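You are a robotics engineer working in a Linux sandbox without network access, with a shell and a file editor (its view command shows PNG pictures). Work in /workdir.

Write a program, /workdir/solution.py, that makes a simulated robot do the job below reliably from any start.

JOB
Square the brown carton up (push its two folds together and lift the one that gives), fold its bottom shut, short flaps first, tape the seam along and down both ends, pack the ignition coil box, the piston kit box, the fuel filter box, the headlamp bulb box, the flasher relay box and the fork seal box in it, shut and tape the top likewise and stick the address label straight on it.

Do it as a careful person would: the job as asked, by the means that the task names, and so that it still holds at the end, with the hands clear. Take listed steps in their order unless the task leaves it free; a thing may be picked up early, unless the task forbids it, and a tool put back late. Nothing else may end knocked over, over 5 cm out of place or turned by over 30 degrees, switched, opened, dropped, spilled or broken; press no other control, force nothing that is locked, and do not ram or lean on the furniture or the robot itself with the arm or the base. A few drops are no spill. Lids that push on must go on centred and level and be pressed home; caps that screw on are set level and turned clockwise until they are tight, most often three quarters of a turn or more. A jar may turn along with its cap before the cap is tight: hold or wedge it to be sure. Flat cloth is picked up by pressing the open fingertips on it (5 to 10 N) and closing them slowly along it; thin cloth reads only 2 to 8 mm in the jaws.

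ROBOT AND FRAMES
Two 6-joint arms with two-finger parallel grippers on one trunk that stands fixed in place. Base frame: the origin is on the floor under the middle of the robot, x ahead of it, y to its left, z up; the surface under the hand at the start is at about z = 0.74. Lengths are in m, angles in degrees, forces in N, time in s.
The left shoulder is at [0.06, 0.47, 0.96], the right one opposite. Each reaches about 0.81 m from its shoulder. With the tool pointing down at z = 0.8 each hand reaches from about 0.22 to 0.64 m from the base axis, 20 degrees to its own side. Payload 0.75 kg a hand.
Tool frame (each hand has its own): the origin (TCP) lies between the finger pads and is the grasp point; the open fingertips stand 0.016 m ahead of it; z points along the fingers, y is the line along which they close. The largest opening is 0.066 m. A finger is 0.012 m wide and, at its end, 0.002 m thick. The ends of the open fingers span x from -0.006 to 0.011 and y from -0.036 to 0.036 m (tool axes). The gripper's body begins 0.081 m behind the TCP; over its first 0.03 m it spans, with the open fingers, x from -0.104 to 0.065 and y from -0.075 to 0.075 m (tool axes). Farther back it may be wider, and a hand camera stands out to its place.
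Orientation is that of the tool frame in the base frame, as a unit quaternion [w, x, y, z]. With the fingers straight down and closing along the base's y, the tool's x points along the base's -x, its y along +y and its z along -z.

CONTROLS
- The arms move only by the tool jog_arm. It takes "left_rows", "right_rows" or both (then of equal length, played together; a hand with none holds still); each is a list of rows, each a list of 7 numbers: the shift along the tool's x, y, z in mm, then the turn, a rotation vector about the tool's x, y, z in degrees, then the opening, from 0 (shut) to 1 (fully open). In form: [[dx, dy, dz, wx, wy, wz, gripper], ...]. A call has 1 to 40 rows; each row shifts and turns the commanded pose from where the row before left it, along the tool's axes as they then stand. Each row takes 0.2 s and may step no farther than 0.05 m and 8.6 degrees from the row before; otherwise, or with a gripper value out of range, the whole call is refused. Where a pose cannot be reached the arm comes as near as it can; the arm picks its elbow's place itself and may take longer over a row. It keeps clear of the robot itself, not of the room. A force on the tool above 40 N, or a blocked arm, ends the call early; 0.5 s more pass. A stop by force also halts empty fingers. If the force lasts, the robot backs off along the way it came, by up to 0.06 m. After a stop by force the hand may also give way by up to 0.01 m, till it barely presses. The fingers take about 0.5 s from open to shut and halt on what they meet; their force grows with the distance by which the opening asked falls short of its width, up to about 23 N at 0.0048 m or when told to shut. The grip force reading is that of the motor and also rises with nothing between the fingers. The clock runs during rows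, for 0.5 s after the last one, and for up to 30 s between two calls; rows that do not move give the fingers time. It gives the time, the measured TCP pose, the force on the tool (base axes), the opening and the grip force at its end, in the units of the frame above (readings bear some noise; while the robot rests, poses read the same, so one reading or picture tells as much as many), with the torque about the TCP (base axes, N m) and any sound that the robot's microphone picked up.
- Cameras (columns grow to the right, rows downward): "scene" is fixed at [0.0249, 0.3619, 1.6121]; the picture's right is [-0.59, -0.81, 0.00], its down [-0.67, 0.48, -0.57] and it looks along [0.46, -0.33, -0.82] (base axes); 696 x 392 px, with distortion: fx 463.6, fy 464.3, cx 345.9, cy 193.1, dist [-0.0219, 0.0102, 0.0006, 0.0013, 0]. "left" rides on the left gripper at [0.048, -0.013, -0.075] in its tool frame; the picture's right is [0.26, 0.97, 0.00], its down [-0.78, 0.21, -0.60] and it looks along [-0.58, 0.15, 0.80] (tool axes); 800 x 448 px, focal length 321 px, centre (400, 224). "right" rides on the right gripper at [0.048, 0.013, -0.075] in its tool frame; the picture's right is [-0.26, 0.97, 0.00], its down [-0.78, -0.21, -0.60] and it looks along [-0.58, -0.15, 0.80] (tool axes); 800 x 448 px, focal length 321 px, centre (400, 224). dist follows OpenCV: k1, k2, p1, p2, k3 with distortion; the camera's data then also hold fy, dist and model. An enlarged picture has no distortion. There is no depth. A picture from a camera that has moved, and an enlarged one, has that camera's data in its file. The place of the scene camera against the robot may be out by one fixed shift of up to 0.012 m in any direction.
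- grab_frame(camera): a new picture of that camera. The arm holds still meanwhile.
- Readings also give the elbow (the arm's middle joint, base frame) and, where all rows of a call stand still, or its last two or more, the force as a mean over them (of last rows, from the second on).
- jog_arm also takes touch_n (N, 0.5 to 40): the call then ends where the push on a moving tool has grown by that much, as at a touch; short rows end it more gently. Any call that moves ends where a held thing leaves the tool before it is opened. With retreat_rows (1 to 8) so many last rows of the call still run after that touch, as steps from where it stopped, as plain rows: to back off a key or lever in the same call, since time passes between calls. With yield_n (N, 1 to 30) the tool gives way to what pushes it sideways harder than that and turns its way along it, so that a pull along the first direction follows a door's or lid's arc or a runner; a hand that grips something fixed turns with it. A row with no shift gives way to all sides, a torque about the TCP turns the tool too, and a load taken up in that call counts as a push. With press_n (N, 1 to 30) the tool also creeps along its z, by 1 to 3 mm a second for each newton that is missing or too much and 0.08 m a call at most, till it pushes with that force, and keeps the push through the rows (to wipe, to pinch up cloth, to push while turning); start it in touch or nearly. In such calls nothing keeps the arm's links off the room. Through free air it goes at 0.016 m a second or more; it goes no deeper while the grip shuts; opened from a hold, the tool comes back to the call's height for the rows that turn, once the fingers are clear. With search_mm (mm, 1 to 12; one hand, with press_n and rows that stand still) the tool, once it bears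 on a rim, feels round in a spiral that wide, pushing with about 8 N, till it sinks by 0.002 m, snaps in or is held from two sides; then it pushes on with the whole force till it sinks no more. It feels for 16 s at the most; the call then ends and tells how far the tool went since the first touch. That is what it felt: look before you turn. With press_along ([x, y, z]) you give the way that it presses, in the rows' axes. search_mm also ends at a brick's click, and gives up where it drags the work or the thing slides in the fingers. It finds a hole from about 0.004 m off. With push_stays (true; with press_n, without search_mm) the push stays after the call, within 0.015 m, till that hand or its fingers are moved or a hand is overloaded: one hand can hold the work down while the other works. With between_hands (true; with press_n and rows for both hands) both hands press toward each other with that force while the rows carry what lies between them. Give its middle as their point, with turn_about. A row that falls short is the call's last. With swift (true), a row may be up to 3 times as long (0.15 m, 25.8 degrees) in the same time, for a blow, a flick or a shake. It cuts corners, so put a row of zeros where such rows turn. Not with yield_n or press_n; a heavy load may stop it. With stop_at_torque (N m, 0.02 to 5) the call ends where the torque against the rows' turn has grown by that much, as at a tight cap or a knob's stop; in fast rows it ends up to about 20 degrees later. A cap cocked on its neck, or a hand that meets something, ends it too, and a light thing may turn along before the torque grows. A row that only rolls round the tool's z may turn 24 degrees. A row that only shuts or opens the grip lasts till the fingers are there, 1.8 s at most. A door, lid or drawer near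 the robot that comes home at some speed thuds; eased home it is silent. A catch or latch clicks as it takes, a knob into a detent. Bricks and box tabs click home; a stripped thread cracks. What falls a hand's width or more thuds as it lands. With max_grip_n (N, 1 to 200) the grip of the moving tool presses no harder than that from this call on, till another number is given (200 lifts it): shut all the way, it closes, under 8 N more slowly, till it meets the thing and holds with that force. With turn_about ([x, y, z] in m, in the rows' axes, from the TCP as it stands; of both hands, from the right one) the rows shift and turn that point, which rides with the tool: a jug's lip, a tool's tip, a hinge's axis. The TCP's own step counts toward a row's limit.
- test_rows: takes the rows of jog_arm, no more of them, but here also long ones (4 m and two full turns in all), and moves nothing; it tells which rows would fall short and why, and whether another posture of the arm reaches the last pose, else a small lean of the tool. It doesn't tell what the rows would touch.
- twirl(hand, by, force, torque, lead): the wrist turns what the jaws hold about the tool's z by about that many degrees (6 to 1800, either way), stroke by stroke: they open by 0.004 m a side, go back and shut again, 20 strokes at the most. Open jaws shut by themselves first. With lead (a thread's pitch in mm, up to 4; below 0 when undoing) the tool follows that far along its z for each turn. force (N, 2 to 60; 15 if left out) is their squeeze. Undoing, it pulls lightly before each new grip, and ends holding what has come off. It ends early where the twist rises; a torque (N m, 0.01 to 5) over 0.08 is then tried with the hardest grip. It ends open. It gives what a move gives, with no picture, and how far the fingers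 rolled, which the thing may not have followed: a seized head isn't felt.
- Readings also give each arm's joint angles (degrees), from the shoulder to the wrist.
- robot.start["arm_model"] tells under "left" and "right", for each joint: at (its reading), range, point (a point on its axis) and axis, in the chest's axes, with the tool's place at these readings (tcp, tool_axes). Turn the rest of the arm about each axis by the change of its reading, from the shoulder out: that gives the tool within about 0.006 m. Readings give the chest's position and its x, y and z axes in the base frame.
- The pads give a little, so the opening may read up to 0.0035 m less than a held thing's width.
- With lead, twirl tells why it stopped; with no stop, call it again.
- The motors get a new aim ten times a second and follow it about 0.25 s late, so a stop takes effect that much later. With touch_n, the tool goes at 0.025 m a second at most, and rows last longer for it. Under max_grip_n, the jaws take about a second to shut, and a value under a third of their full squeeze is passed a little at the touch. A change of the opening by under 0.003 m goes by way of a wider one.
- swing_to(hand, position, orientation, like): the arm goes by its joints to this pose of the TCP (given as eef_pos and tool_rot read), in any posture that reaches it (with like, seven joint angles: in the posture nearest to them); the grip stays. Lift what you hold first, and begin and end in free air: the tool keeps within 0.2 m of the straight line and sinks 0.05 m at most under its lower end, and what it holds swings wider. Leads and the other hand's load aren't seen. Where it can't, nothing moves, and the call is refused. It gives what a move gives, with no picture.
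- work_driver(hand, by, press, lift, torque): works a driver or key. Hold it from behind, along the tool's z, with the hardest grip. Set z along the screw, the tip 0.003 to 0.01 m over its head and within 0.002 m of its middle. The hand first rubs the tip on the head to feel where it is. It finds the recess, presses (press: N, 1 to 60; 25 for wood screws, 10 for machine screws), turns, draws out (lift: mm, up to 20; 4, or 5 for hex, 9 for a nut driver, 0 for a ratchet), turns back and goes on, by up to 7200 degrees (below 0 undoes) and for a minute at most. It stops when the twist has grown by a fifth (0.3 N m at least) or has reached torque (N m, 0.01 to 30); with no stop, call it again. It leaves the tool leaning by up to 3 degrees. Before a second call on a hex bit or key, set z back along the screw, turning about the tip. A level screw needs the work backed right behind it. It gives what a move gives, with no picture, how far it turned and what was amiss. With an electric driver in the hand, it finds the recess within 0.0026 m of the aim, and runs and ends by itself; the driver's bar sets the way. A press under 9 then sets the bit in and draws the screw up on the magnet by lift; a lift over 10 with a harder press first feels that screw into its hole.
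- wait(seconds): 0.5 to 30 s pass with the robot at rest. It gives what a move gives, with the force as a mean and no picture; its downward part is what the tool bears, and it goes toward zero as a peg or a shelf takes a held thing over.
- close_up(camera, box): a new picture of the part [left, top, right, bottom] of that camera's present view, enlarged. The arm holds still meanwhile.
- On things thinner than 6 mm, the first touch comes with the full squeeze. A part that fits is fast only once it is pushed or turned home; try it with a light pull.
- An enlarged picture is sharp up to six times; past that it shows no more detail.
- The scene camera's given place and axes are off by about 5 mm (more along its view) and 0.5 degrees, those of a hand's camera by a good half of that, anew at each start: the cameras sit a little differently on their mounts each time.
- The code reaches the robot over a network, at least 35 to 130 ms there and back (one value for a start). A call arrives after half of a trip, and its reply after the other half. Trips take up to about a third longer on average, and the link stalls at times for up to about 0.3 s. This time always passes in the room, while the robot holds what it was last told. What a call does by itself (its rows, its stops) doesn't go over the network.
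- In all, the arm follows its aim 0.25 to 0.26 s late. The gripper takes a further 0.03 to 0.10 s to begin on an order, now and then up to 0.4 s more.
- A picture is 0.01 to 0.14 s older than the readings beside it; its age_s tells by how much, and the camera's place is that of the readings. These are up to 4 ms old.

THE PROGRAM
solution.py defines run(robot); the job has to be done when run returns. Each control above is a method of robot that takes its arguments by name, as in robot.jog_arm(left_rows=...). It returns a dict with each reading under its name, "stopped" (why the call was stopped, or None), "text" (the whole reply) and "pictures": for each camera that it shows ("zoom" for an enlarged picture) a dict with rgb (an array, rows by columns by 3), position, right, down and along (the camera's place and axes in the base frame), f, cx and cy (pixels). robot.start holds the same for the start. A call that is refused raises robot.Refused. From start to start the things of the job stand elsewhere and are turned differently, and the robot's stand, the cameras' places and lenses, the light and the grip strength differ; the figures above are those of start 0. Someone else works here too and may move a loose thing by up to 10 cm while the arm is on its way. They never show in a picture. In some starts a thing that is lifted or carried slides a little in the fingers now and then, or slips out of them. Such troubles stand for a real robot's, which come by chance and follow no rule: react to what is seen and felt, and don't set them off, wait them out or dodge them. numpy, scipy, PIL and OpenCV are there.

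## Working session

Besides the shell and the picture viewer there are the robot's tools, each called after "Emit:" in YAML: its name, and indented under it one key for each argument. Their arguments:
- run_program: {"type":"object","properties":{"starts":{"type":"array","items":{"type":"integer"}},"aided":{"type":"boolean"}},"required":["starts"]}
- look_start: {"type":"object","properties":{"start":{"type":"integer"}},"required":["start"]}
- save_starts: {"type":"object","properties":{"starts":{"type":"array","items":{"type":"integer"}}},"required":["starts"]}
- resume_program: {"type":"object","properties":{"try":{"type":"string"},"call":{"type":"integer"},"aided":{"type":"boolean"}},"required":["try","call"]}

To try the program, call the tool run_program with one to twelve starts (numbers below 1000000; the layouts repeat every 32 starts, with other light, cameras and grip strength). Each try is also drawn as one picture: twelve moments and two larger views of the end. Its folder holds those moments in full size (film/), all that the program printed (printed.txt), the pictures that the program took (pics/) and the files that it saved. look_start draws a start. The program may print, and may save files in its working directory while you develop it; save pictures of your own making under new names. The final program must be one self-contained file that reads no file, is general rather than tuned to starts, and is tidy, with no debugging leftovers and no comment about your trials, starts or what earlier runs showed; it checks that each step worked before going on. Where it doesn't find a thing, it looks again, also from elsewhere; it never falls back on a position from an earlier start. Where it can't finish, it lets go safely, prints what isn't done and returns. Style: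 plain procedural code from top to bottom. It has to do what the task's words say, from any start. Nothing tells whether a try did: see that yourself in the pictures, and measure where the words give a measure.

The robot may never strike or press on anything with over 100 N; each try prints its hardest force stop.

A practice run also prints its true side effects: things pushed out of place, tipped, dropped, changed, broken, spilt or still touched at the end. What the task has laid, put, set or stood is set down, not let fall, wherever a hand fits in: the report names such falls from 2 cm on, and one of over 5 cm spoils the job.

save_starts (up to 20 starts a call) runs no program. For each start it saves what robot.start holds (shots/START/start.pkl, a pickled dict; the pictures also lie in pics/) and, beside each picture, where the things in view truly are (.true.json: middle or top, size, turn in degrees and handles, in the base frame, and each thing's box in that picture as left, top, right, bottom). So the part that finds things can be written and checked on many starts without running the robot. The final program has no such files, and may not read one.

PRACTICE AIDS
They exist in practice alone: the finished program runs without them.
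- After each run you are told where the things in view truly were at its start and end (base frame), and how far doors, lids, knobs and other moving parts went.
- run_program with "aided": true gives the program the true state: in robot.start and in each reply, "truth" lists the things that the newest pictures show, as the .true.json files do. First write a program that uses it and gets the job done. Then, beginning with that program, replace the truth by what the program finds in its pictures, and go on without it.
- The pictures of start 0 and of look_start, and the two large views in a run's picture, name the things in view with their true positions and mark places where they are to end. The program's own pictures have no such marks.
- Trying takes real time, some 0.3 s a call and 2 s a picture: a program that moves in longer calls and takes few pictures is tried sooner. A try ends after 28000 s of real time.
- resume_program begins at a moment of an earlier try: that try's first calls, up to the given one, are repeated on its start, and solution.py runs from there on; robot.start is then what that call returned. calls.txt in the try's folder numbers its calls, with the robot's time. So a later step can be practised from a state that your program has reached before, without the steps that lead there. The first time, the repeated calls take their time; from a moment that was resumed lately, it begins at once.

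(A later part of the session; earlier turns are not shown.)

```bash
cd /workdir && cat src/carton.py && cat src/move.py
```

```text
HL, HW, HH, FLAP, BOARD = 0.11, 0.075, 0.0505, 0.075, 0.0035
BOXES = {'piston kit box': (-0.068, -0.038, 0.007), 'fuel filter box': (-0.068, 0.033, 0.007), 'flasher relay box': (0.068, -0.038, 0.007),
         'headlamp bulb box': (0.068, 0.031, 0.007), 'ignition coil box': (0.0, 0.019, 0.0035), 'fork seal box': (0.0, 0.021, 0.0435)}
TRAY_FLOOR, GUN_MIDDLE, TAPING_PLACE = 0.004, 0.029, np.array([0.39, -0.05, 147])
THINGS = {'piston kit box': ('black', 0.058, 0.055, 0.046), 'fuel filter box': ('green', 0.07, 0.036, 0.04), 'flasher relay box': ('yellow', 0.05, 0.04, 0.042),
          'headlamp bulb box': ('blue', 0.068, 0.038, 0.042), 'ignition coil box': ('red', 0.095, 0.05, 0.044), 'fork seal box': ('purple', 0.08, 0.044, 0.028),
          'flat carton': ('card', 0.373, 0.251, 0.007), 'tray': ('tray', 0.3, 0.23, 0.012), 'tape gun': ('red', 0.128, 0.021, 0.041), 'label': ('white', 0.114, 0.076, 0.075)}
ROLLER, NOSE, ROLLER_RADIUS = np.array([0.235, -0.033, 0]), np.array([0.245, 0, -0.029]), 0.012

def sind(a):
    return np.sin(np.radians(a))

def cosd(a):
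    return np.cos(np.radians(a))

def turned(axis, degrees):
    return rotvec(np.asarray(axis, float) * np.radians(degrees))

def tip(p, R, opening=0):
    return p - R @ [0.0025, 0, 0.016], R, opening

def shifted(goal, by):
    return (goal[0] + by, *goal[1:])

def carton_frame():
    rim, B = S['carton']
    return rim, B[:, 0], B[:, 1]

def keep_clear_of_carton(near=0, right=0, far=0, left=0):
    """Notes the carton, with its upper flaps folded in so far, as being in the way."""
    rim, U, N = carton_frame()
    S['flaps'] = near, right, far, left
    S['solids'] = [(rim - EZ * 0.09, S['carton'][1], np.array([HL + BOARD, HW + BOARD, 0.09]))]
    for out, reach, half, angle in ((U, HL, HW, near), (-U, HL, HW, far), (-N, HW, HL, left), (N, HW, HL, right)):
        along, side = EZ * cosd(angle) - out * sind(angle), np.cross(out, EZ)
        S['solids'].append((rim + out * reach + along * FLAP / 2, np.column_stack([side, along, np.cross(side, along)]), np.array([half, FLAP / 2, 0.002])))
    S['panels'] = dict(zip(('body', 'near', 'far', 'left', 'right'), S['solids'])); mock_free() #dev

def brace(hand, out=0.0, z=-0.019, carton=None):
    """Open fingertips against an end wall: the left hand's on the near one, the right hand's on the far one."""
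    rim, B = carton or S['carton']
    if hand == 'left':
        return tip(rim + B @ [HL + 0.007 + out, 0, z], B @ tool([-sind(38), 0, -cosd(38)], EX), 1)
    return tip(rim + B @ [-HL - 0.007 - out, 0, z], B @ turned(EX, -18) @ tool([sind(33), 0, -cosd(33)], -EX), 1)

def on_long_wall(hand, carton, roll, pitch, out=0.0, lift=0.0):
    """Open fingertips against a long wall; carton is the point between the hands and the carton's axes."""
    side = 1 if hand == 'right' else -1
    K = carton[1] @ turned(EY, roll + 28 * (side > 0))
    return tip(carton[0] + EZ * lift + K[:, 1] * side * (HW + BOARD + 0.006 * abs(sind(pitch)) + out), K @ tool([0, -side * cosd(pitch), -sind(pitch)], EZ), 1)

def carry_between_hands(parts, squeeze):
    stages = [stage for part, _ in parts for stage in part]
    for hand in HANDS:
        swing(**{hand: [on_long_wall(hand, *stages[0], 0.025, 0.05)] + [on_long_wall(hand, *stage) for stage in stages]})
    mock_free('near', 'far', 'left', 'right', 'body') #dev
    move(**{h: [on_long_wall(h, *stages[0], 0.012, 0.008), on_long_wall(h, *stages[0], 0.003)] for h in HANDS}, speed=0.06)
    for part, speed in parts:
        force = part[-1][0][1][:, 1] * squeeze
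        move(**{h: [on_long_wall(h, *stage) for stage in part] for h in HANDS}, speed=speed, push={'left': force, 'right': -force})
        rep('carry', pic=True) #dev
    move(**{h: [on_long_wall(h, *stages[-1], *away) for away in [(0, 0)] * 7 + [(0.008, 0.005), (0.02, 0.06)]] for h in HANDS}, speed=0.06)

def slide_carton(up, place, yaw):
    for _ in range(3):
        see_carton(up)
        rim, B = S['carton']
        goal = (np.append(place, rim[2]), rz(np.radians(yaw)))
        note('slide off by', np.round((rim - goal[0]) * 1e3), np.degrees(logrot(goal[1].T @ B))[2].round(1)) #dev
        if np.linalg.norm(rim - goal[0]) < 0.01 and np.linalg.norm(logrot(goal[1].T @ B)) < np.radians(3):
            return
        keep_clear_of_carton()
        stages = [(between(shifted(S['carton'], -EZ * 0.033), shifted(goal, -EZ * 0.033), t), 180, -32) for t in (0, 0.5, 1)]
        carry_between_hands([(stages[:1], 0.02), (stages[1:], 0.05)], 9)
        S['carton'] = goal

MAX_OPENING = 0.066
TABLE = 0.74
STIFFNESS = np.array([64.0, 400, 340, 38, 60, 15])
FULL_REACH = 0.6
CLUTTER_TOP, SIDE_WALL, BACK_CARD, CARD_TOP = 0.81, -0.55, 0.64, 1.05
TRUNK, BASE_FRONT, BASE_TOP = 0.04, 0.21, 0.83

class Trouble(Exception):
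    pass

def begin(robot):
    S['robot'], S['sounds'], S['solids'], S['load'] = robot, '', [], {h: np.zeros((0, 4)) for h in HANDS}
    S['offset'], S['table'] = {h: np.zeros(6) for h in HANDS}, TABLE
    S['grip'] = {h: 1.0 for h in HANDS}
    S['weight'] = {h: (0.0, np.zeros(3)) for h in HANDS}
    S['contact'] = {h: np.array([0.0025, 0, 0.016]) for h in HANDS}
    S.update({name: {} for name in ('aim', 'cmd', 'lag', 'q', 'push', 'mount', 'clear', 'gain')})
    take_reply(robot.start)
    for h in HANDS:
        aim_here(h)
        (p, R), picture = pose(h), robot.start['pictures'][h]
        S['mount'][h] = R.T @ (picture['position'] - p), R.T @ tool(picture['along'], picture['right'])

def take_reply(reply):
    S['reply'] = reply
    S['sounds'] += ' '.join(re.findall(r'heard:(.*)', reply['text']))
    for h in HANDS:
        listed = read_joints(h, reply)
        solved = ik(h, np.array(reply[h + '_eef_pos']), quat_mat(reply[h + '_tool_rot']), listed)
        S['q'][h] = listed if solved is None or np.abs(solved - listed).max() > 0.004 else solved
    return reply

def sag_and_friction(hand, q):
    p, R, points, axes = chain(hand, q)
    lever = lambda x: np.einsum('ij,ij->i', np.cross(x - points, -EZ), axes)
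    g = 0.5 * (lever(points[2]) * [0, 1, 0, 0, 0, 0] + lever(points[3]) + lever(p))
    sag = g * [0, -1.8, -1.0, -4.5, -3.2, 0] - [0, 0, 0.15, 0, 0, 0]
    weight, middle = S['weight'][hand]
    return np.radians(sag) - weight * lever(p + R @ middle) / STIFFNESS, np.radians([0.15, 0.22 + abs(g[1]), 0.48, 0.27, 0.28, 0.2])

def aim_here(hand):
    S['aim'][hand] = S['q'][hand].copy()
    S['cmd'][hand] = S['q'][hand].copy()
    S['lag'][hand], S['push'][hand] = np.zeros(6), np.zeros(3)

def compliance(hand, q):
    p, R, points, axes = chain(hand, q + S['offset'][hand])
    return np.cross(axes, p + R @ S['contact'][hand] - points) / STIFFNESS[:, None]

def command(hand):
    q = S['aim'][hand]
    return np.clip(q + S['lag'][hand] + compliance(hand, q) @ S['push'][hand] + sag_and_friction(hand, q)[0], JOINT_LOW, JOINT_HIGH)

def resync(hand):
    q = command(hand)
    p, R = fk(hand, q)
    angles = np.insert(np.degrees(q * JOINT_SIGN[hand]) + [0, 0, 90, 0, 0, 0], 2, 0.0)
    try:
        take_reply(S['robot'].swing_to(hand=hand, position=p.tolist(), orientation=Rot.from_matrix(R).as_quat()[[3, 0, 1, 2]].tolist(), like=angles.tolist()))
    except S['robot'].Refused:
        q = S['q'][hand].copy(); note('resync refused', hand)
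    S['cmd'][hand] = q

def pose(hand):
    return fk(hand, S['q'][hand] + S['offset'][hand])

def aimed(hand):
    return fk(hand, S['aim'][hand] + S['offset'][hand])

def between(a, b, t):
    return a[0] + (b[0] - a[0]) * t, a[1] @ rotvec(logrot(a[1].T @ b[1]) * t)

def joint_path(hand, poses):
    q = S['aim'][hand] + S['offset'][hand]
    path = []
    for p, R in poses:
        q = ik(hand, p, R, q)
        if margin(q) < -0.5:
            raise Trouble('%s hand cannot reach %s %s %s' % (hand, np.round(p, 3), np.round(R.T, 2).tolist(), q if q is None else np.degrees(q).round()))
        path.append(q - S['offset'][hand])
    return path

def rows_between(hand, a, b, parts=1):
    a, b = fk(hand, a), fk(hand, b)
    poses = [between(a, b, i / parts) for i in range(parts + 1)]
    return [[float(v) for v in (*R0.T @ (p1 - p0) * 1000, *np.degrees(logrot(R0.T @ R1)), S['grip'][hand])] for (p0, R0), (p1, R1) in zip(poses, poses[1:])]

def send(rows, **options):
    """Plays the rows; gives None, or the number of the row in which the robot stopped."""
    total = len(next(iter(rows.values())))
    size = int(np.ceil(total / np.ceil(total / 40)))
    for first in range(0, total, size):
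        reply = take_reply(S['robot'].jog_arm(**{h + '_rows': r[first:first + size] for h, r in rows.items()}, **options))
        why = reply['stopped'] or ''.join(re.findall(r'.*out of reach.*', reply['text']))
        if why:
            note('stopped', why[:150]) #dev
            S['stop'] = why
            for h in rows:
                aim_here(h)
            for h in HANDS:
                resync(h)
            row = re.search(r'row (\d+)', why)
            return first + (int(row.group(1)) - 1 if row else 0)

def play(paths, grips=None, push=None, again=True, **options):
    commands, rows, step_of_row = {}, {h: [] for h in paths}, []
    grips = grips or {h: [S['grip'][h]] * len(path) for h, path in paths.items()}
    for h, path in paths.items():
        commands[h] = [S['cmd'][h]]
        first, last = S['push'][h], (push or {}).get(h, np.zeros(3))
        for k, q in enumerate(path):
            friction = sag_and_friction(h, q)[1]
            S['push'][h] = first + (last - first) * min(1, (k + 1) / min(len(path), 6))
            S['lag'][h] = np.clip(S['lag'][h] + (q - S['aim'][h]) * 3, -friction, friction)
            S['aim'][h] = q
            commands[h].append(command(h))
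        S['cmd'][h] = commands[h][-1]
    for k in range(len(next(iter(paths.values())))):
        steps = [(fk(h, c[k]), fk(h, c[k + 1])) for h, c in commands.items()]
        parts = 1 + int(max(max(np.linalg.norm(b[0] - a[0]) / 0.048, np.degrees(np.linalg.norm(logrot(a[1].T @ b[1]))) / 8.4) for a, b in steps))
        step_of_row += [k] * parts
        for h in paths:
            S['grip'][h] = grips[h][k]
            rows[h] += rows_between(h, commands[h][k], commands[h][k + 1], parts)
    row = send(rows, **options)
    if row is None or 'as was asked' in S['stop']:
        return row is None
    if 'left the' in S['stop'] or not again:
        raise Trouble(S['stop'])
    k = step_of_row[min(row, len(step_of_row) - 1)]
    lead_in = {h: list(np.linspace(S['aim'][h], path[k], 6)[1:]) for h, path in paths.items()}
    rest = {h: lead_in[h] + [q for a, b in zip(path[k:], path[k + 1:]) for q in ((a + b) / 2, b)] for h, path in paths.items()}
    return play(rest, {h: [g[k]] * 5 + list(np.repeat(g[k + 1:], 2)) for h, g in grips.items()}, push, again=False, **options)

def move(left=None, right=None, speed=0.2, **options):
    goals = {h: g if isinstance(g, list) else [g] for h, g in zip(HANDS, (left, right)) if g is not None}
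    poses, grips = {h: [] for h in goals}, {h: [] for h in goals}
    last = {h: aimed(h) for h in goals}
    grip = dict(S['grip'])
    for k in range(max(len(g) for g in goals.values())):
        step = {h: g[min(k, len(g) - 1)] for h, g in goals.items()}
        n = max(max(np.linalg.norm(w[0] - last[h][0]) / (0.2 * speed),
                    np.degrees(np.linalg.norm(logrot(last[h][1].T @ w[1]))) / min(7.5, 60 * speed)) for h, w in step.items())
        n = max(1, int(np.ceil(n - 1e-6)))
        for h, w in step.items():
            grip[h] = w[2] if len(w) > 2 else grip[h]
            poses[h] += [between(last[h], (np.array(w[0], float), w[1]), (i + 1) / n) for i in range(n)]
            grips[h] += [grip[h]] * n
            last[h] = (np.array(w[0], float), w[1])
    return play({h: joint_path(h, poses[h]) for h in goals}, grips, **options)

def postures(hand, goal):
    q = ik(hand, *goal[:2], np.zeros(6))
    return [] if q is None else [(q + np.pi) % (2 * np.pi) - np.pi for q in (q, q * [1, 1, 1, 1, -1, 1] + [0, 0, 0, np.pi, 0, np.pi])]

def room(hand, q, waypoints):
    least = margin(q)
    for a, b in zip(waypoints, waypoints[1:]):
        for t in np.linspace(0.1, 1, 10):
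            if least > -1:
                q = ik(hand, *between(a, b, t), q)
                least = min(least, margin(q))
    return least

def arm_spheres(hand):
    return spheres(hand, S['aim'][hand] + S['offset'][hand], S['grip'][hand] * MAX_OPENING)

def gaps(hand, q, other, opening):
    centres, radii = spheres(hand, q, opening * MAX_OPENING)
    found = [(centres[:, 2] - radii).min() - CLUTTER_TOP, (centres[:, 1] - radii).min() - SIDE_WALL, (centres[:, 0] - radii).min() - TRUNK,
             np.maximum(centres[:, 0] - radii - BASE_FRONT, centres[:, 2] - radii - BASE_TOP).min(),
             np.maximum(BACK_CARD - centres[:, 0] - radii, centres[:, 2] - radii - CARD_TOP).min(),
             (np.linalg.norm(centres[:, None] - other[0], axis=2) - radii[:, None] - other[1]).min() - 0.02,
             2 * (FULL_REACH - np.linalg.norm(chain(hand, q)[2][3] - SHOULDER[hand]))]
    for middle, axes, half in S['solids']:
        beyond = np.abs((centres - middle) @ axes) - half
        found.append((np.linalg.norm(np.maximum(beyond, 0), axis=1) + np.minimum(beyond.max(axis=1), 0) - radii).min())
    return np.array(found)

def joint_steps(corners, step):
    way = np.append(0, np.cumsum(np.abs(np.diff(corners, axis=0)).max(axis=1) + 1e-9))
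    at = np.linspace(0, way[-1], 2 + int(way[-1] / step))[1:]
    return list(np.column_stack([np.interp(at, way, joint) for joint in np.transpose(corners)]))

def route(hand, start, goal):
    """Joint-space corners of a way that keeps clear of the known things: two random trees, then shortcuts."""
    other, opening = arm_spheres(HANDS[hand == 'left']), S['grip'][hand]
    ends = [(q, gaps(hand, q, other, opening) - 0.003) for q in (start, goal)]
    reach = np.array([0.5, 0.5, 0.4, 0.15, 0.2, 0.08])

    def free(a, b):
        steps = joint_steps([a, b], 0.06)
        for q in steps[::-4] + steps:
            need = np.minimum.reduce([np.minimum(0.02, gap + 0.12 * np.linalg.norm((q - end) * reach)) for end, gap in ends])
            if (gaps(hand, q, other, opening) < need).any():
                return False
        return True

    def grow(tree, target, most):
        way = min(tree, key=lambda way: np.linalg.norm((way[-1] - target) * reach))
        q = way[-1] + (target - way[-1]) * min(1, most / (np.linalg.norm((way[-1] - target) * reach) + 1e-9))
        if free(way[-1], q):
            tree.append(way + [q])
            return tree[-1]

    dice, trees, corners = np.random.default_rng(0), ([[start]], [[goal]]), [start, goal] if free(start, goal) else None
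    for k in range(3000):
        if corners:
            break
        sample = start + (goal - start) * dice.random() + dice.normal([0, -0.3, 0, 0, 0, 0], [0.25, 0.4, 0.4, 0.5, 0.5, 0.6]) * min(2, 0.7 + k / 500)
        out = grow(trees[k % 2], np.clip(sample, JOINT_LOW + 0.05, JOINT_HIGH - 0.05), 0.08)
        back = out and grow(trees[1 - k % 2], out[-1], 9)
        corners = back and (out + back[-2::-1])[::1 - 2 * (k % 2)]
    if not corners:
        raise Trouble('no free way for the %s hand' % hand)
    for _ in range(25 * (len(corners) > 2)):
        if len(corners) > 2:
            i, j = sorted(dice.choice(len(corners) - 1, 2, replace=False))
            a, b = (corners[k] + (corners[k + 1] - corners[k]) * dice.random() for k in (i, j))
            corners = corners[:i + 1] + [a, b] + corners[j + 1:] if free(a, b) else corners
    return corners

def swing(left=None, right=None, speed=1.0):
    for hand, goal in zip(HANDS, (left, right)):
        if goal is None:
            continue
        waypoints = goal if isinstance(goal, list) else [goal]
        start = S['aim'][hand] + S['offset'][hand]
        options = [q for q in postures(hand, waypoints[0]) if margin(q) > -0.5]
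        if not options:
            raise Trouble('%s hand cannot reach %s' % (hand, np.round(waypoints[0][0], 3)))
        end = max(options, key=lambda q: min(room(hand, q, waypoints), 10) * 5 - np.degrees(np.abs(q - start).max()) * 0.1)
        opening = waypoints[0][2] if len(waypoints[0]) > 2 else S['grip'][hand]
        S['grip'][hand] = min(S['grip'][hand], opening)
        t0 = time.process_time() #dev
        path = [q - S['offset'][hand] for q in joint_steps(route(hand, start, end), 0.09 * speed)]
        if time.process_time() - t0 > 1.5 or len(path) > 45: note('SLOW route', hand, len(path), round(time.process_time() - t0, 1)) #dev
        if not play({hand: path}, {hand: [S['grip'][hand]] * (len(path) - 1) + [opening]}):
            return False
    return True

def grip(left=None, right=None, rows=3, **options):
    goals = {h: g for h, g in zip(HANDS, (left, right)) if g is not None}
    return play({h: [S['aim'][h]] * rows for h in goals}, {h: [g] * rows for h, g in goals.items()}, **options)

def settle(*hands, tolerance=0.0015, tries=3):
    for _ in range(tries):
        off = [h for h in hands if tolerance < np.linalg.norm(pose(h)[0] - aimed(h)[0]) < 0.02]
        if not off:
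            return
        rows = {}
        for h in off:
            sag, friction = sag_and_friction(h, S['aim'][h])
            error = S['aim'][h] - S['q'][h]
            held = S['cmd'][h] - S['q'][h] - sag
            push = np.where(held * error > 0, np.maximum(np.abs(held), 0.7 * friction), 0.85 * friction) * np.sign(error)
            cmd = np.where(np.abs(error) > 0.001, S['aim'][h] + sag + push, S['cmd'][h])
            rows[h] = rows_between(h, S['cmd'][h], cmd)
            S['cmd'][h], S['lag'][h] = cmd, np.clip(cmd - S['aim'][h] - sag, -friction, friction)
        if send(rows) is not None:
            return

def felt(hand):
    q = S['q'][hand]
    return np.linalg.lstsq(compliance(hand, q), S['cmd'][hand] - q - S['lag'][hand] - sag_and_friction(hand, q)[0], rcond=None)[0]

def heard(sound):
    """Whether the sound came since the last time of asking."""
    sounds, S['sounds'] = S['sounds'], ''
    return sound in sounds
```

```bash
cd /workdir && cat src/geom.py src/kin.py src/dev.py src/wrap.py exp/e51.py
```

```text
def spheres(hand, q, width):
    p, R, points, axes = chain(hand, q)
    balls = [(x, s * (width / 2 + y), z, r) for s in (-1, 1) for x, y, z, r in
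             ((0.0025, 0.002, 0.012, 0.005), (0.002, 0.007, -0.003, 0.009), (0.001, 0.013, -0.026, 0.014), (0, 0.02, -0.056, 0.021))]
    balls += [(0, y, -0.098, 0.021) for y in (-0.052, -0.026, 0, 0.026, 0.052)]
    balls += [(-0.08, 0, -0.112, 0.029), (-0.045, 0, -0.115, 0.02), (0.052, -0.013 * np.sign(SHOULDER[hand][1]), -0.08, 0.016),
              (0, 0, -0.13, 0.033), (0, 0, -0.165, 0.033), (0, 0, -0.2, 0.036)]
    balls = np.vstack([balls, S['load'][hand]])
    arm = [points[3] + (points[2] - points[3]) * t for t in (0.2, 0.4, 0.6, 0.8, 1.0)]
    return np.vstack([p + balls[:, :3] @ R.T, arm]), np.append(balls[:, 3], [0.036] * 5)
import time, pickle, re
import numpy as np
import cv2
from scipy.sparse import coo_matrix
from scipy.sparse.csgraph import connected_components
from scipy.spatial.transform import Rotation as Rot

HANDS = ('left', 'right')
SHOULDER = {'left': np.array([0.06, 0.47, 0.96]), 'right': np.array([0.06, -0.47, 0.96])}
JOINT_SIGN = {'left': np.array([-1, 1, 1, -1, 1, -1]), 'right': np.ones(6)}
JOINT_LOW = np.radians([-175, -104, -88, -175, -105, -175])
JOINT_HIGH = np.radians([175, 70, 88, 175, 126, 175])
UPPER_ARM = np.array([0.05955, 0.0, 0.3])
FOREARM, WRIST_TO_TCP = 0.3, 0.1998
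TOOL_AT_ZERO = np.array([[0.0, 0, 1], [0, 1, 0], [-1, 0, 0]])
EX, EY, EZ = np.eye(3)
S = {}

def unit(v):
    v = np.asarray(v, float)
    return v / np.linalg.norm(v)

def rx(a):
    c, s = np.cos(a), np.sin(a)
    return np.array([[1, 0, 0], [0, c, -s], [0, s, c]])

def ry(a):
    c, s = np.cos(a), np.sin(a)
    return np.array([[c, 0, s], [0, 1, 0], [-s, 0, c]])

def rz(a):
    c, s = np.cos(a), np.sin(a)
    return np.array([[c, -s, 0], [s, c, 0], [0, 0, 1]])

def rotvec(v):
    return cv2.Rodrigues(np.asarray(v, float))[0]

def logrot(R):
    return Rot.from_matrix(R).as_rotvec()

def tool(z, x):
    z = unit(z)
    x = unit(np.asarray(x, float) - z * (np.asarray(x, float) @ z))
    return np.column_stack([x, np.cross(z, x), z])

def chain(hand, q):
    R1 = rz(q[0]); R2 = R1 @ ry(q[1]); R3 = R2 @ ry(q[2]); R4 = R3 @ rx(q[3]); R5 = R4 @ ry(q[4]); R6 = R5 @ rx(q[5])
    shoulder = SHOULDER[hand]
    elbow = shoulder + R2 @ UPPER_ARM
    wrist = elbow + R3[:, 0] * FOREARM
    points = np.array([shoulder, shoulder, elbow, wrist, wrist, wrist])
    axes = np.array([EZ, R1[:, 1], R1[:, 1], R3[:, 0], R4[:, 1], R5[:, 0]])
    return wrist + R5[:, 0] * WRIST_TO_TCP, R6 @ TOOL_AT_ZERO, points, axes

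def fk(hand, q):
    return chain(hand, q)[:2]

def jacobian(hand, q):
    p, R, points, axes = chain(hand, q)
    return np.vstack([np.cross(axes, p - points).T, axes.T])

def ik(hand, p, R, near):
    w = p - R[:, 2] * WRIST_TO_TCP - SHOULDER[hand]
    upper = np.linalg.norm(UPPER_ARM)
    r, d = np.hypot(w[0], w[1]), np.linalg.norm(w)
    if d > upper + FOREARM - 0.002:
        return None
    q1 = np.arctan2(w[1], w[0])
    rise = np.arctan2(w[2], r) + np.arccos((upper ** 2 + d * d - FOREARM ** 2) / (2 * upper * d))
    q2 = np.arctan2(UPPER_ARM[2], UPPER_ARM[0]) - rise
    q3 = -np.arctan2(w[2] - upper * np.sin(rise), r - upper * np.cos(rise)) - q2
    M = (rz(q1) @ ry(q2 + q3)).T @ R @ TOOL_AT_ZERO.T
    options = []
    for s in (1, -1):
        q = np.array([q1, q2, q3, np.arctan2(s * M[1, 0], -s * M[2, 0]), s * np.arccos(np.clip(M[0, 0], -1, 1)), np.arctan2(s * M[0, 1], s * M[0, 2])])
        options.append(near + (q - near + np.pi) % (2 * np.pi) - np.pi)
    return min(options, key=lambda q: np.abs(q - near).sum())

def margin(q):
    return -9.0 if q is None else np.degrees(min((q - JOINT_LOW).min(), (JOINT_HIGH - q).min()))

def quat_mat(q):
    return Rot.from_quat([q[1], q[2], q[3], q[0]]).as_matrix()

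def read_joints(hand, reply):
    a = np.array(reply[hand + '_joint angles'], float)[[0, 1, 3, 4, 5, 6]]
    return np.radians(a - [0, 0, 90, 0, 0, 0]) * JOINT_SIGN[hand]

np.set_printoptions(precision=3, suppress=True, linewidth=200)
def A(*v): return np.array(v, float)
def note(*a):
    with open('log.txt', 'a') as f: print('%.0f' % S['reply']['t'], *a, file=f)
class Counting:
    def __init__(s, robot, n=0): s.r, s.n, s.start, s.Refused, s.truth = robot, n, robot.start, robot.Refused, robot.start.get('truth', [])
    def __getattr__(s, name):
        f = getattr(s.r, name)
        def call(**k):
            s.n += 1; r = f(**k); s.truth = r.get('truth', s.truth)
            for line in r.get('text', '').split('\n'):
                if re.search('sound|heard|microph', line): note('SOUND', line[:150])
            for h in HANDS:
                if h + '_force' in r and np.linalg.norm(r[h + '_force']) > 24 and name == 'jog_arm' and h + '_rows' in k: note('READS', h, r[h + '_force'], 'stretch %.3f' % np.linalg.norm(chain(h, read_joints(h, r))[2][3] - SHOULDER[h]))
            return r
        return call
MOCK = lambda: type(S['robot'].r).__name__ == 'Mock'
def truth():
    T = {t['name'].replace('brown carton ', ''): t for t in S['robot'].truth}
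    S.setdefault('seen', {}).update(T)
    return T
def snap(cam='scene', at=None, half=0.2, tag=''):
    robot = S['robot']
    if at is None:
        pic = robot.grab_frame(camera=cam)['pictures'][cam]
    else:
        pic = S.get('scenepic') if cam == 'scene' and 'scenepic' in S else robot.grab_frame(camera=cam)['pictures'][cam]
        if cam == 'scene': S['scenepic'] = pic
        d = np.array(at) - pic['position']; z = d @ pic['along']
        u, v = pic['cx'] + pic['f'] * (d @ pic['right']) / z, pic['cy'] + pic['f'] * (d @ pic['down']) / z
        w = abs(half * pic['f'] / z); H, W = pic['rgb'].shape[:2]; u, v = np.clip(u, 0, W), np.clip(v, 0, H)
        pic = robot.close_up(camera=cam, box=[int(max(0, u - w * 1.5)), int(max(0, v - w * 0.85)), int(min(W, u + w * 1.5)), int(min(H, v + w * 0.85))])['pictures']['zoom']
    S['nsnap'] = S.get('nsnap', 0) + 1
    cv2.imwrite('s%03d_%s.jpg' % (S['nsnap'], tag.replace(' ', '_')), pic['rgb'][:, :, ::-1])
    return pic
def checkpoint(name):
    pickle.dump(dict({k: v for k, v in S.items() if k not in ('robot', 'views', 'ba')}, calls=S['robot'].n), open('ck_%s.pkl' % name, 'wb')); note('CHECKPOINT', name, 'call', S['robot'].n)
def restore(robot, path):
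    S.update(pickle.load(open(path, 'rb'))); S['robot'] = Counting(robot, S['calls']); S['nsnap'] = 0; S['sounds'] = ''
    if MOCK():
        for h in HANDS: robot.T[h] = fk(h, S['cmd'][h]); robot.q[h] = S['cmd'][h]
    else: take_reply(robot.start)
KNOWN = {0: ([0.4228, 0.3604], [0.79, -0.74, 0.79, -1.81, -1.32, -2.49], [-1.49, -0.45, 0.18, 4.81, -1.11, -3.25]),
         1: ([0.4031, 0.308], [-0.87, 0, 0, 1.39, -0.86, -5], [0.15, -0.13, 0.18, -1.67, 0.46, -0.65]),
         3: ([0.464, 0.3803], [0, 0, 0, 0.06, -0.22, 0.68], [-1.09, -0.14, -0.25, 2.64, 0, 0.52]),
         5: ([0.4366, 0.3826], [0.47, -0.73, 0.25, -1.63, -0.5, 2.86], [-0.16, -0.29, -0.38, 0.04, 1.12, -1.37])}
def begin_known(robot, k=None, left=1.0, right=1.0):
    begin(Counting(robot)); S['grip'].update(left=left, right=right)
    S['k'] = k = k if k is not None else min(KNOWN, key=lambda k: np.linalg.norm(A(*KNOWN[k][0]) - robot.start['left_eef_pos'][:2]))
    S['offset'] = {'left': np.radians(KNOWN[k][1]), 'right': np.radians(KNOWN[k][2])}
    for h in HANDS: resync(h)
def show(*names):
    for n in names:
        for k, t in truth().items():
            if n in k: note('  ', k, {a: b for a, b in t.items() if a not in ('name', 'box', 'size')})
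def flaps_now():
    return {''.join(w[0] for w in n.split()[:2]): t['now'] for n, t in truth().items() if 'now' in t and ('flap' in n or 'wall' in n)}
def rep(tag, hands=HANDS, pic=False):
    if pic is not False: snap(tag=tag) if pic is True else snap(at=pic, half=0.2, tag=tag)
    r = S['reply']; c = truth().get('brown carton'); I = lambda v: str(np.round(v).astype(int).tolist()).replace(',', '')
    note(tag, ' '.join('%s e%s F%s w%.0f' % (h[0], I((pose(h)[0] - aimed(h)[0]) * 1e3), I(felt(h)), r[h + '_grip_width'] * 1e3) for h in hands),
         c and (c['centre'], c['yaw'], c['tilt']), ' '.join('%s%d' % kv for kv in flaps_now().items() if abs(kv[1]) > 1 and kv[0] not in ('lw', 'bw')))
def mock_free(*names):
    if MOCK(): S['robot'].r.obst = {i: b for i, b in S['panels'].items() if i not in names}
def dbg(hand, waypoints):
    import sys
    q0 = ik(hand, *waypoints[0][:2], np.zeros(6))
    for q in (q0, q0 * [1, 1, 1, 1, -1, 1] + [0, 0, 0, np.pi, 0, np.pi]):
        q = (q + np.pi) % (2 * np.pi) - np.pi; out = [np.degrees(q).round().astype(int).tolist()]
        for a, b in zip(waypoints, waypoints[1:]):
            for t in np.linspace(0.1, 1, 10):
                q = None if q is None else ik(hand, *between(a[:2], b[:2], t), q)
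            out.append(None if q is None else np.degrees(q).round().astype(int).tolist())
        print('test line', hand, str(out).replace(', ', ' '), file=sys.stderr)

def record(cam, tag, **extra):
    if MOCK(): return
    pic = snap(cam, tag=tag)
    with open('rec.pkl', 'ab') as f:
        pickle.dump(dict(tag=tag, cam=cam, pic=dict(pic, rgb=cv2.imencode('.png', pic['rgb'])[1]), q=dict(S['q']), offset=S['offset'], truth=S['robot'].truth, carton=S.get('carton'), gun=S.get('gun'), grip=dict(S['grip']), **extra), f)

def dump(view):
    if not MOCK():
        with open('views.pkl', 'ab') as f:
            pickle.dump(dict(view, rgb=cv2.imencode('.png', view['rgb'])[1], tag=S.get('tag', ''), t=S['reply']['t'], n=S['robot'].n, truth=S['robot'].truth, carton=S.get('carton'), gun=S.get('gun')), f)
        truth()
    return view

def judge(name, place=None):
    place = S['where'][name] if place is None else place
    key, off, turn = {'flat carton': ('brown carton', 0.075, 0), 'tray': ('order tray', 0, 90), 'tape gun': ('red tape gun', 0.007, 0), 'label': ('address label', 0, 90)}.get(name, (name, 0, 0))
    t = S.get('seen', {}).get(key)
    if not t: return place.round(3)
    c = t['handles'][0] if name == 'tape gun' else t['centre']; period = 360 if name == 'flat carton' else 180
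    return '(%.0f,%.0f,%.1f)' % ((place[0] - c[0] - off * cosd(t['yaw'])) * 1e3, (place[1] - c[1] - off * sind(t['yaw'])) * 1e3, (place[2] - t['yaw'] - turn + period / 2) % period - period / 2)
def true_shear():
    th = [180 - t['now'] if 'back' in n else t['now'] for n, t in truth().items() if 'wall' in n and 'now' in t]
    return th[0] if th else 90
def judge_tube(x):
    c = S.get('seen', {}).get('brown carton')
    return c and 'off (%.0f,%.0f,%.1f) shear %.0f' % ((x[0] - c['centre'][0]) * 1e3, (x[1] - c['centre'][1]) * 1e3, x[2] - c['yaw'], 90 - true_shear())
def judge_carton(x):
    c, th, up = S.get('seen', {}).get('brown carton'), true_shear(), 1 if S['carton'][0][2] < 0.88 else -1
    if not c: return ''
    u = A(cosd(c['yaw']), sind(c['yaw']), 0); o = A(*c['centre']) + np.cross(u, EZ * up) * (HW * sind(th) + BOARD / 2) + u * HW * cosd(th)
    return 'off (%.0f,%.0f,%.1f) shear %.0f' % ((x[0] - o[0]) * 1e3, (x[1] - o[1]) * 1e3, (x[2] - c['yaw'] + 90) % 180 - 90, 90 - th) + ' ' + ' '.join('%s%d' % kv for kv in flaps_now().items() if abs(kv[1]) > 1 and 'w' not in kv[0])
def start_up(robot):
    global adjust, find_tracks
    begin(Counting(robot)); truth()
    for h in HANDS: resync(h)
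    S['tag'] = 'survey'
    if MOCK():
        find_tracks = lambda v: (); adjust = lambda v: np.full(24, 50); S['ba'] = dict(x=np.zeros(60)); calibrate(); T = S['seen']
        P = lambda n, off=0, turn=0: A(T[n]['centre'][0] + off * cosd(T[n]['yaw']), T[n]['centre'][1] + off * sind(T[n]['yaw']), T[n]['yaw'] + turn) if n in T else A(0.46, 0.3, 0)
        S['where'] = dict({n: P(n) for n in BOXES}, **{'flat carton': P('brown carton', 0.075), 'tray': P('order tray', 0, 90), 'tape gun': P('red tape gun', -0.087), 'label': P('address label', 0, 90) if 'address label' in T else A(0.46, -0.48, 0)})
    else: take_stock(calibrate())
    checkpoint('calibrated')

def run(robot, run=run):
    try: run(robot)
    except Exception as e:
        if MOCK(): raise
        import traceback; note('CRASH', repr(e)[:300], [(f.name, f.lineno) for f in traceback.extract_tb(e.__traceback__)][1:]); print('crashed', repr(e)[:100])
def run(robot):
    start_up(robot)
    stand_up(*square_up()); checkpoint('stood')
    fold_short_flaps(); fold_long_flaps(); see_carton(('right', 'right')); checkpoint('shut')
    see_gun(); see_label(); snap()
```

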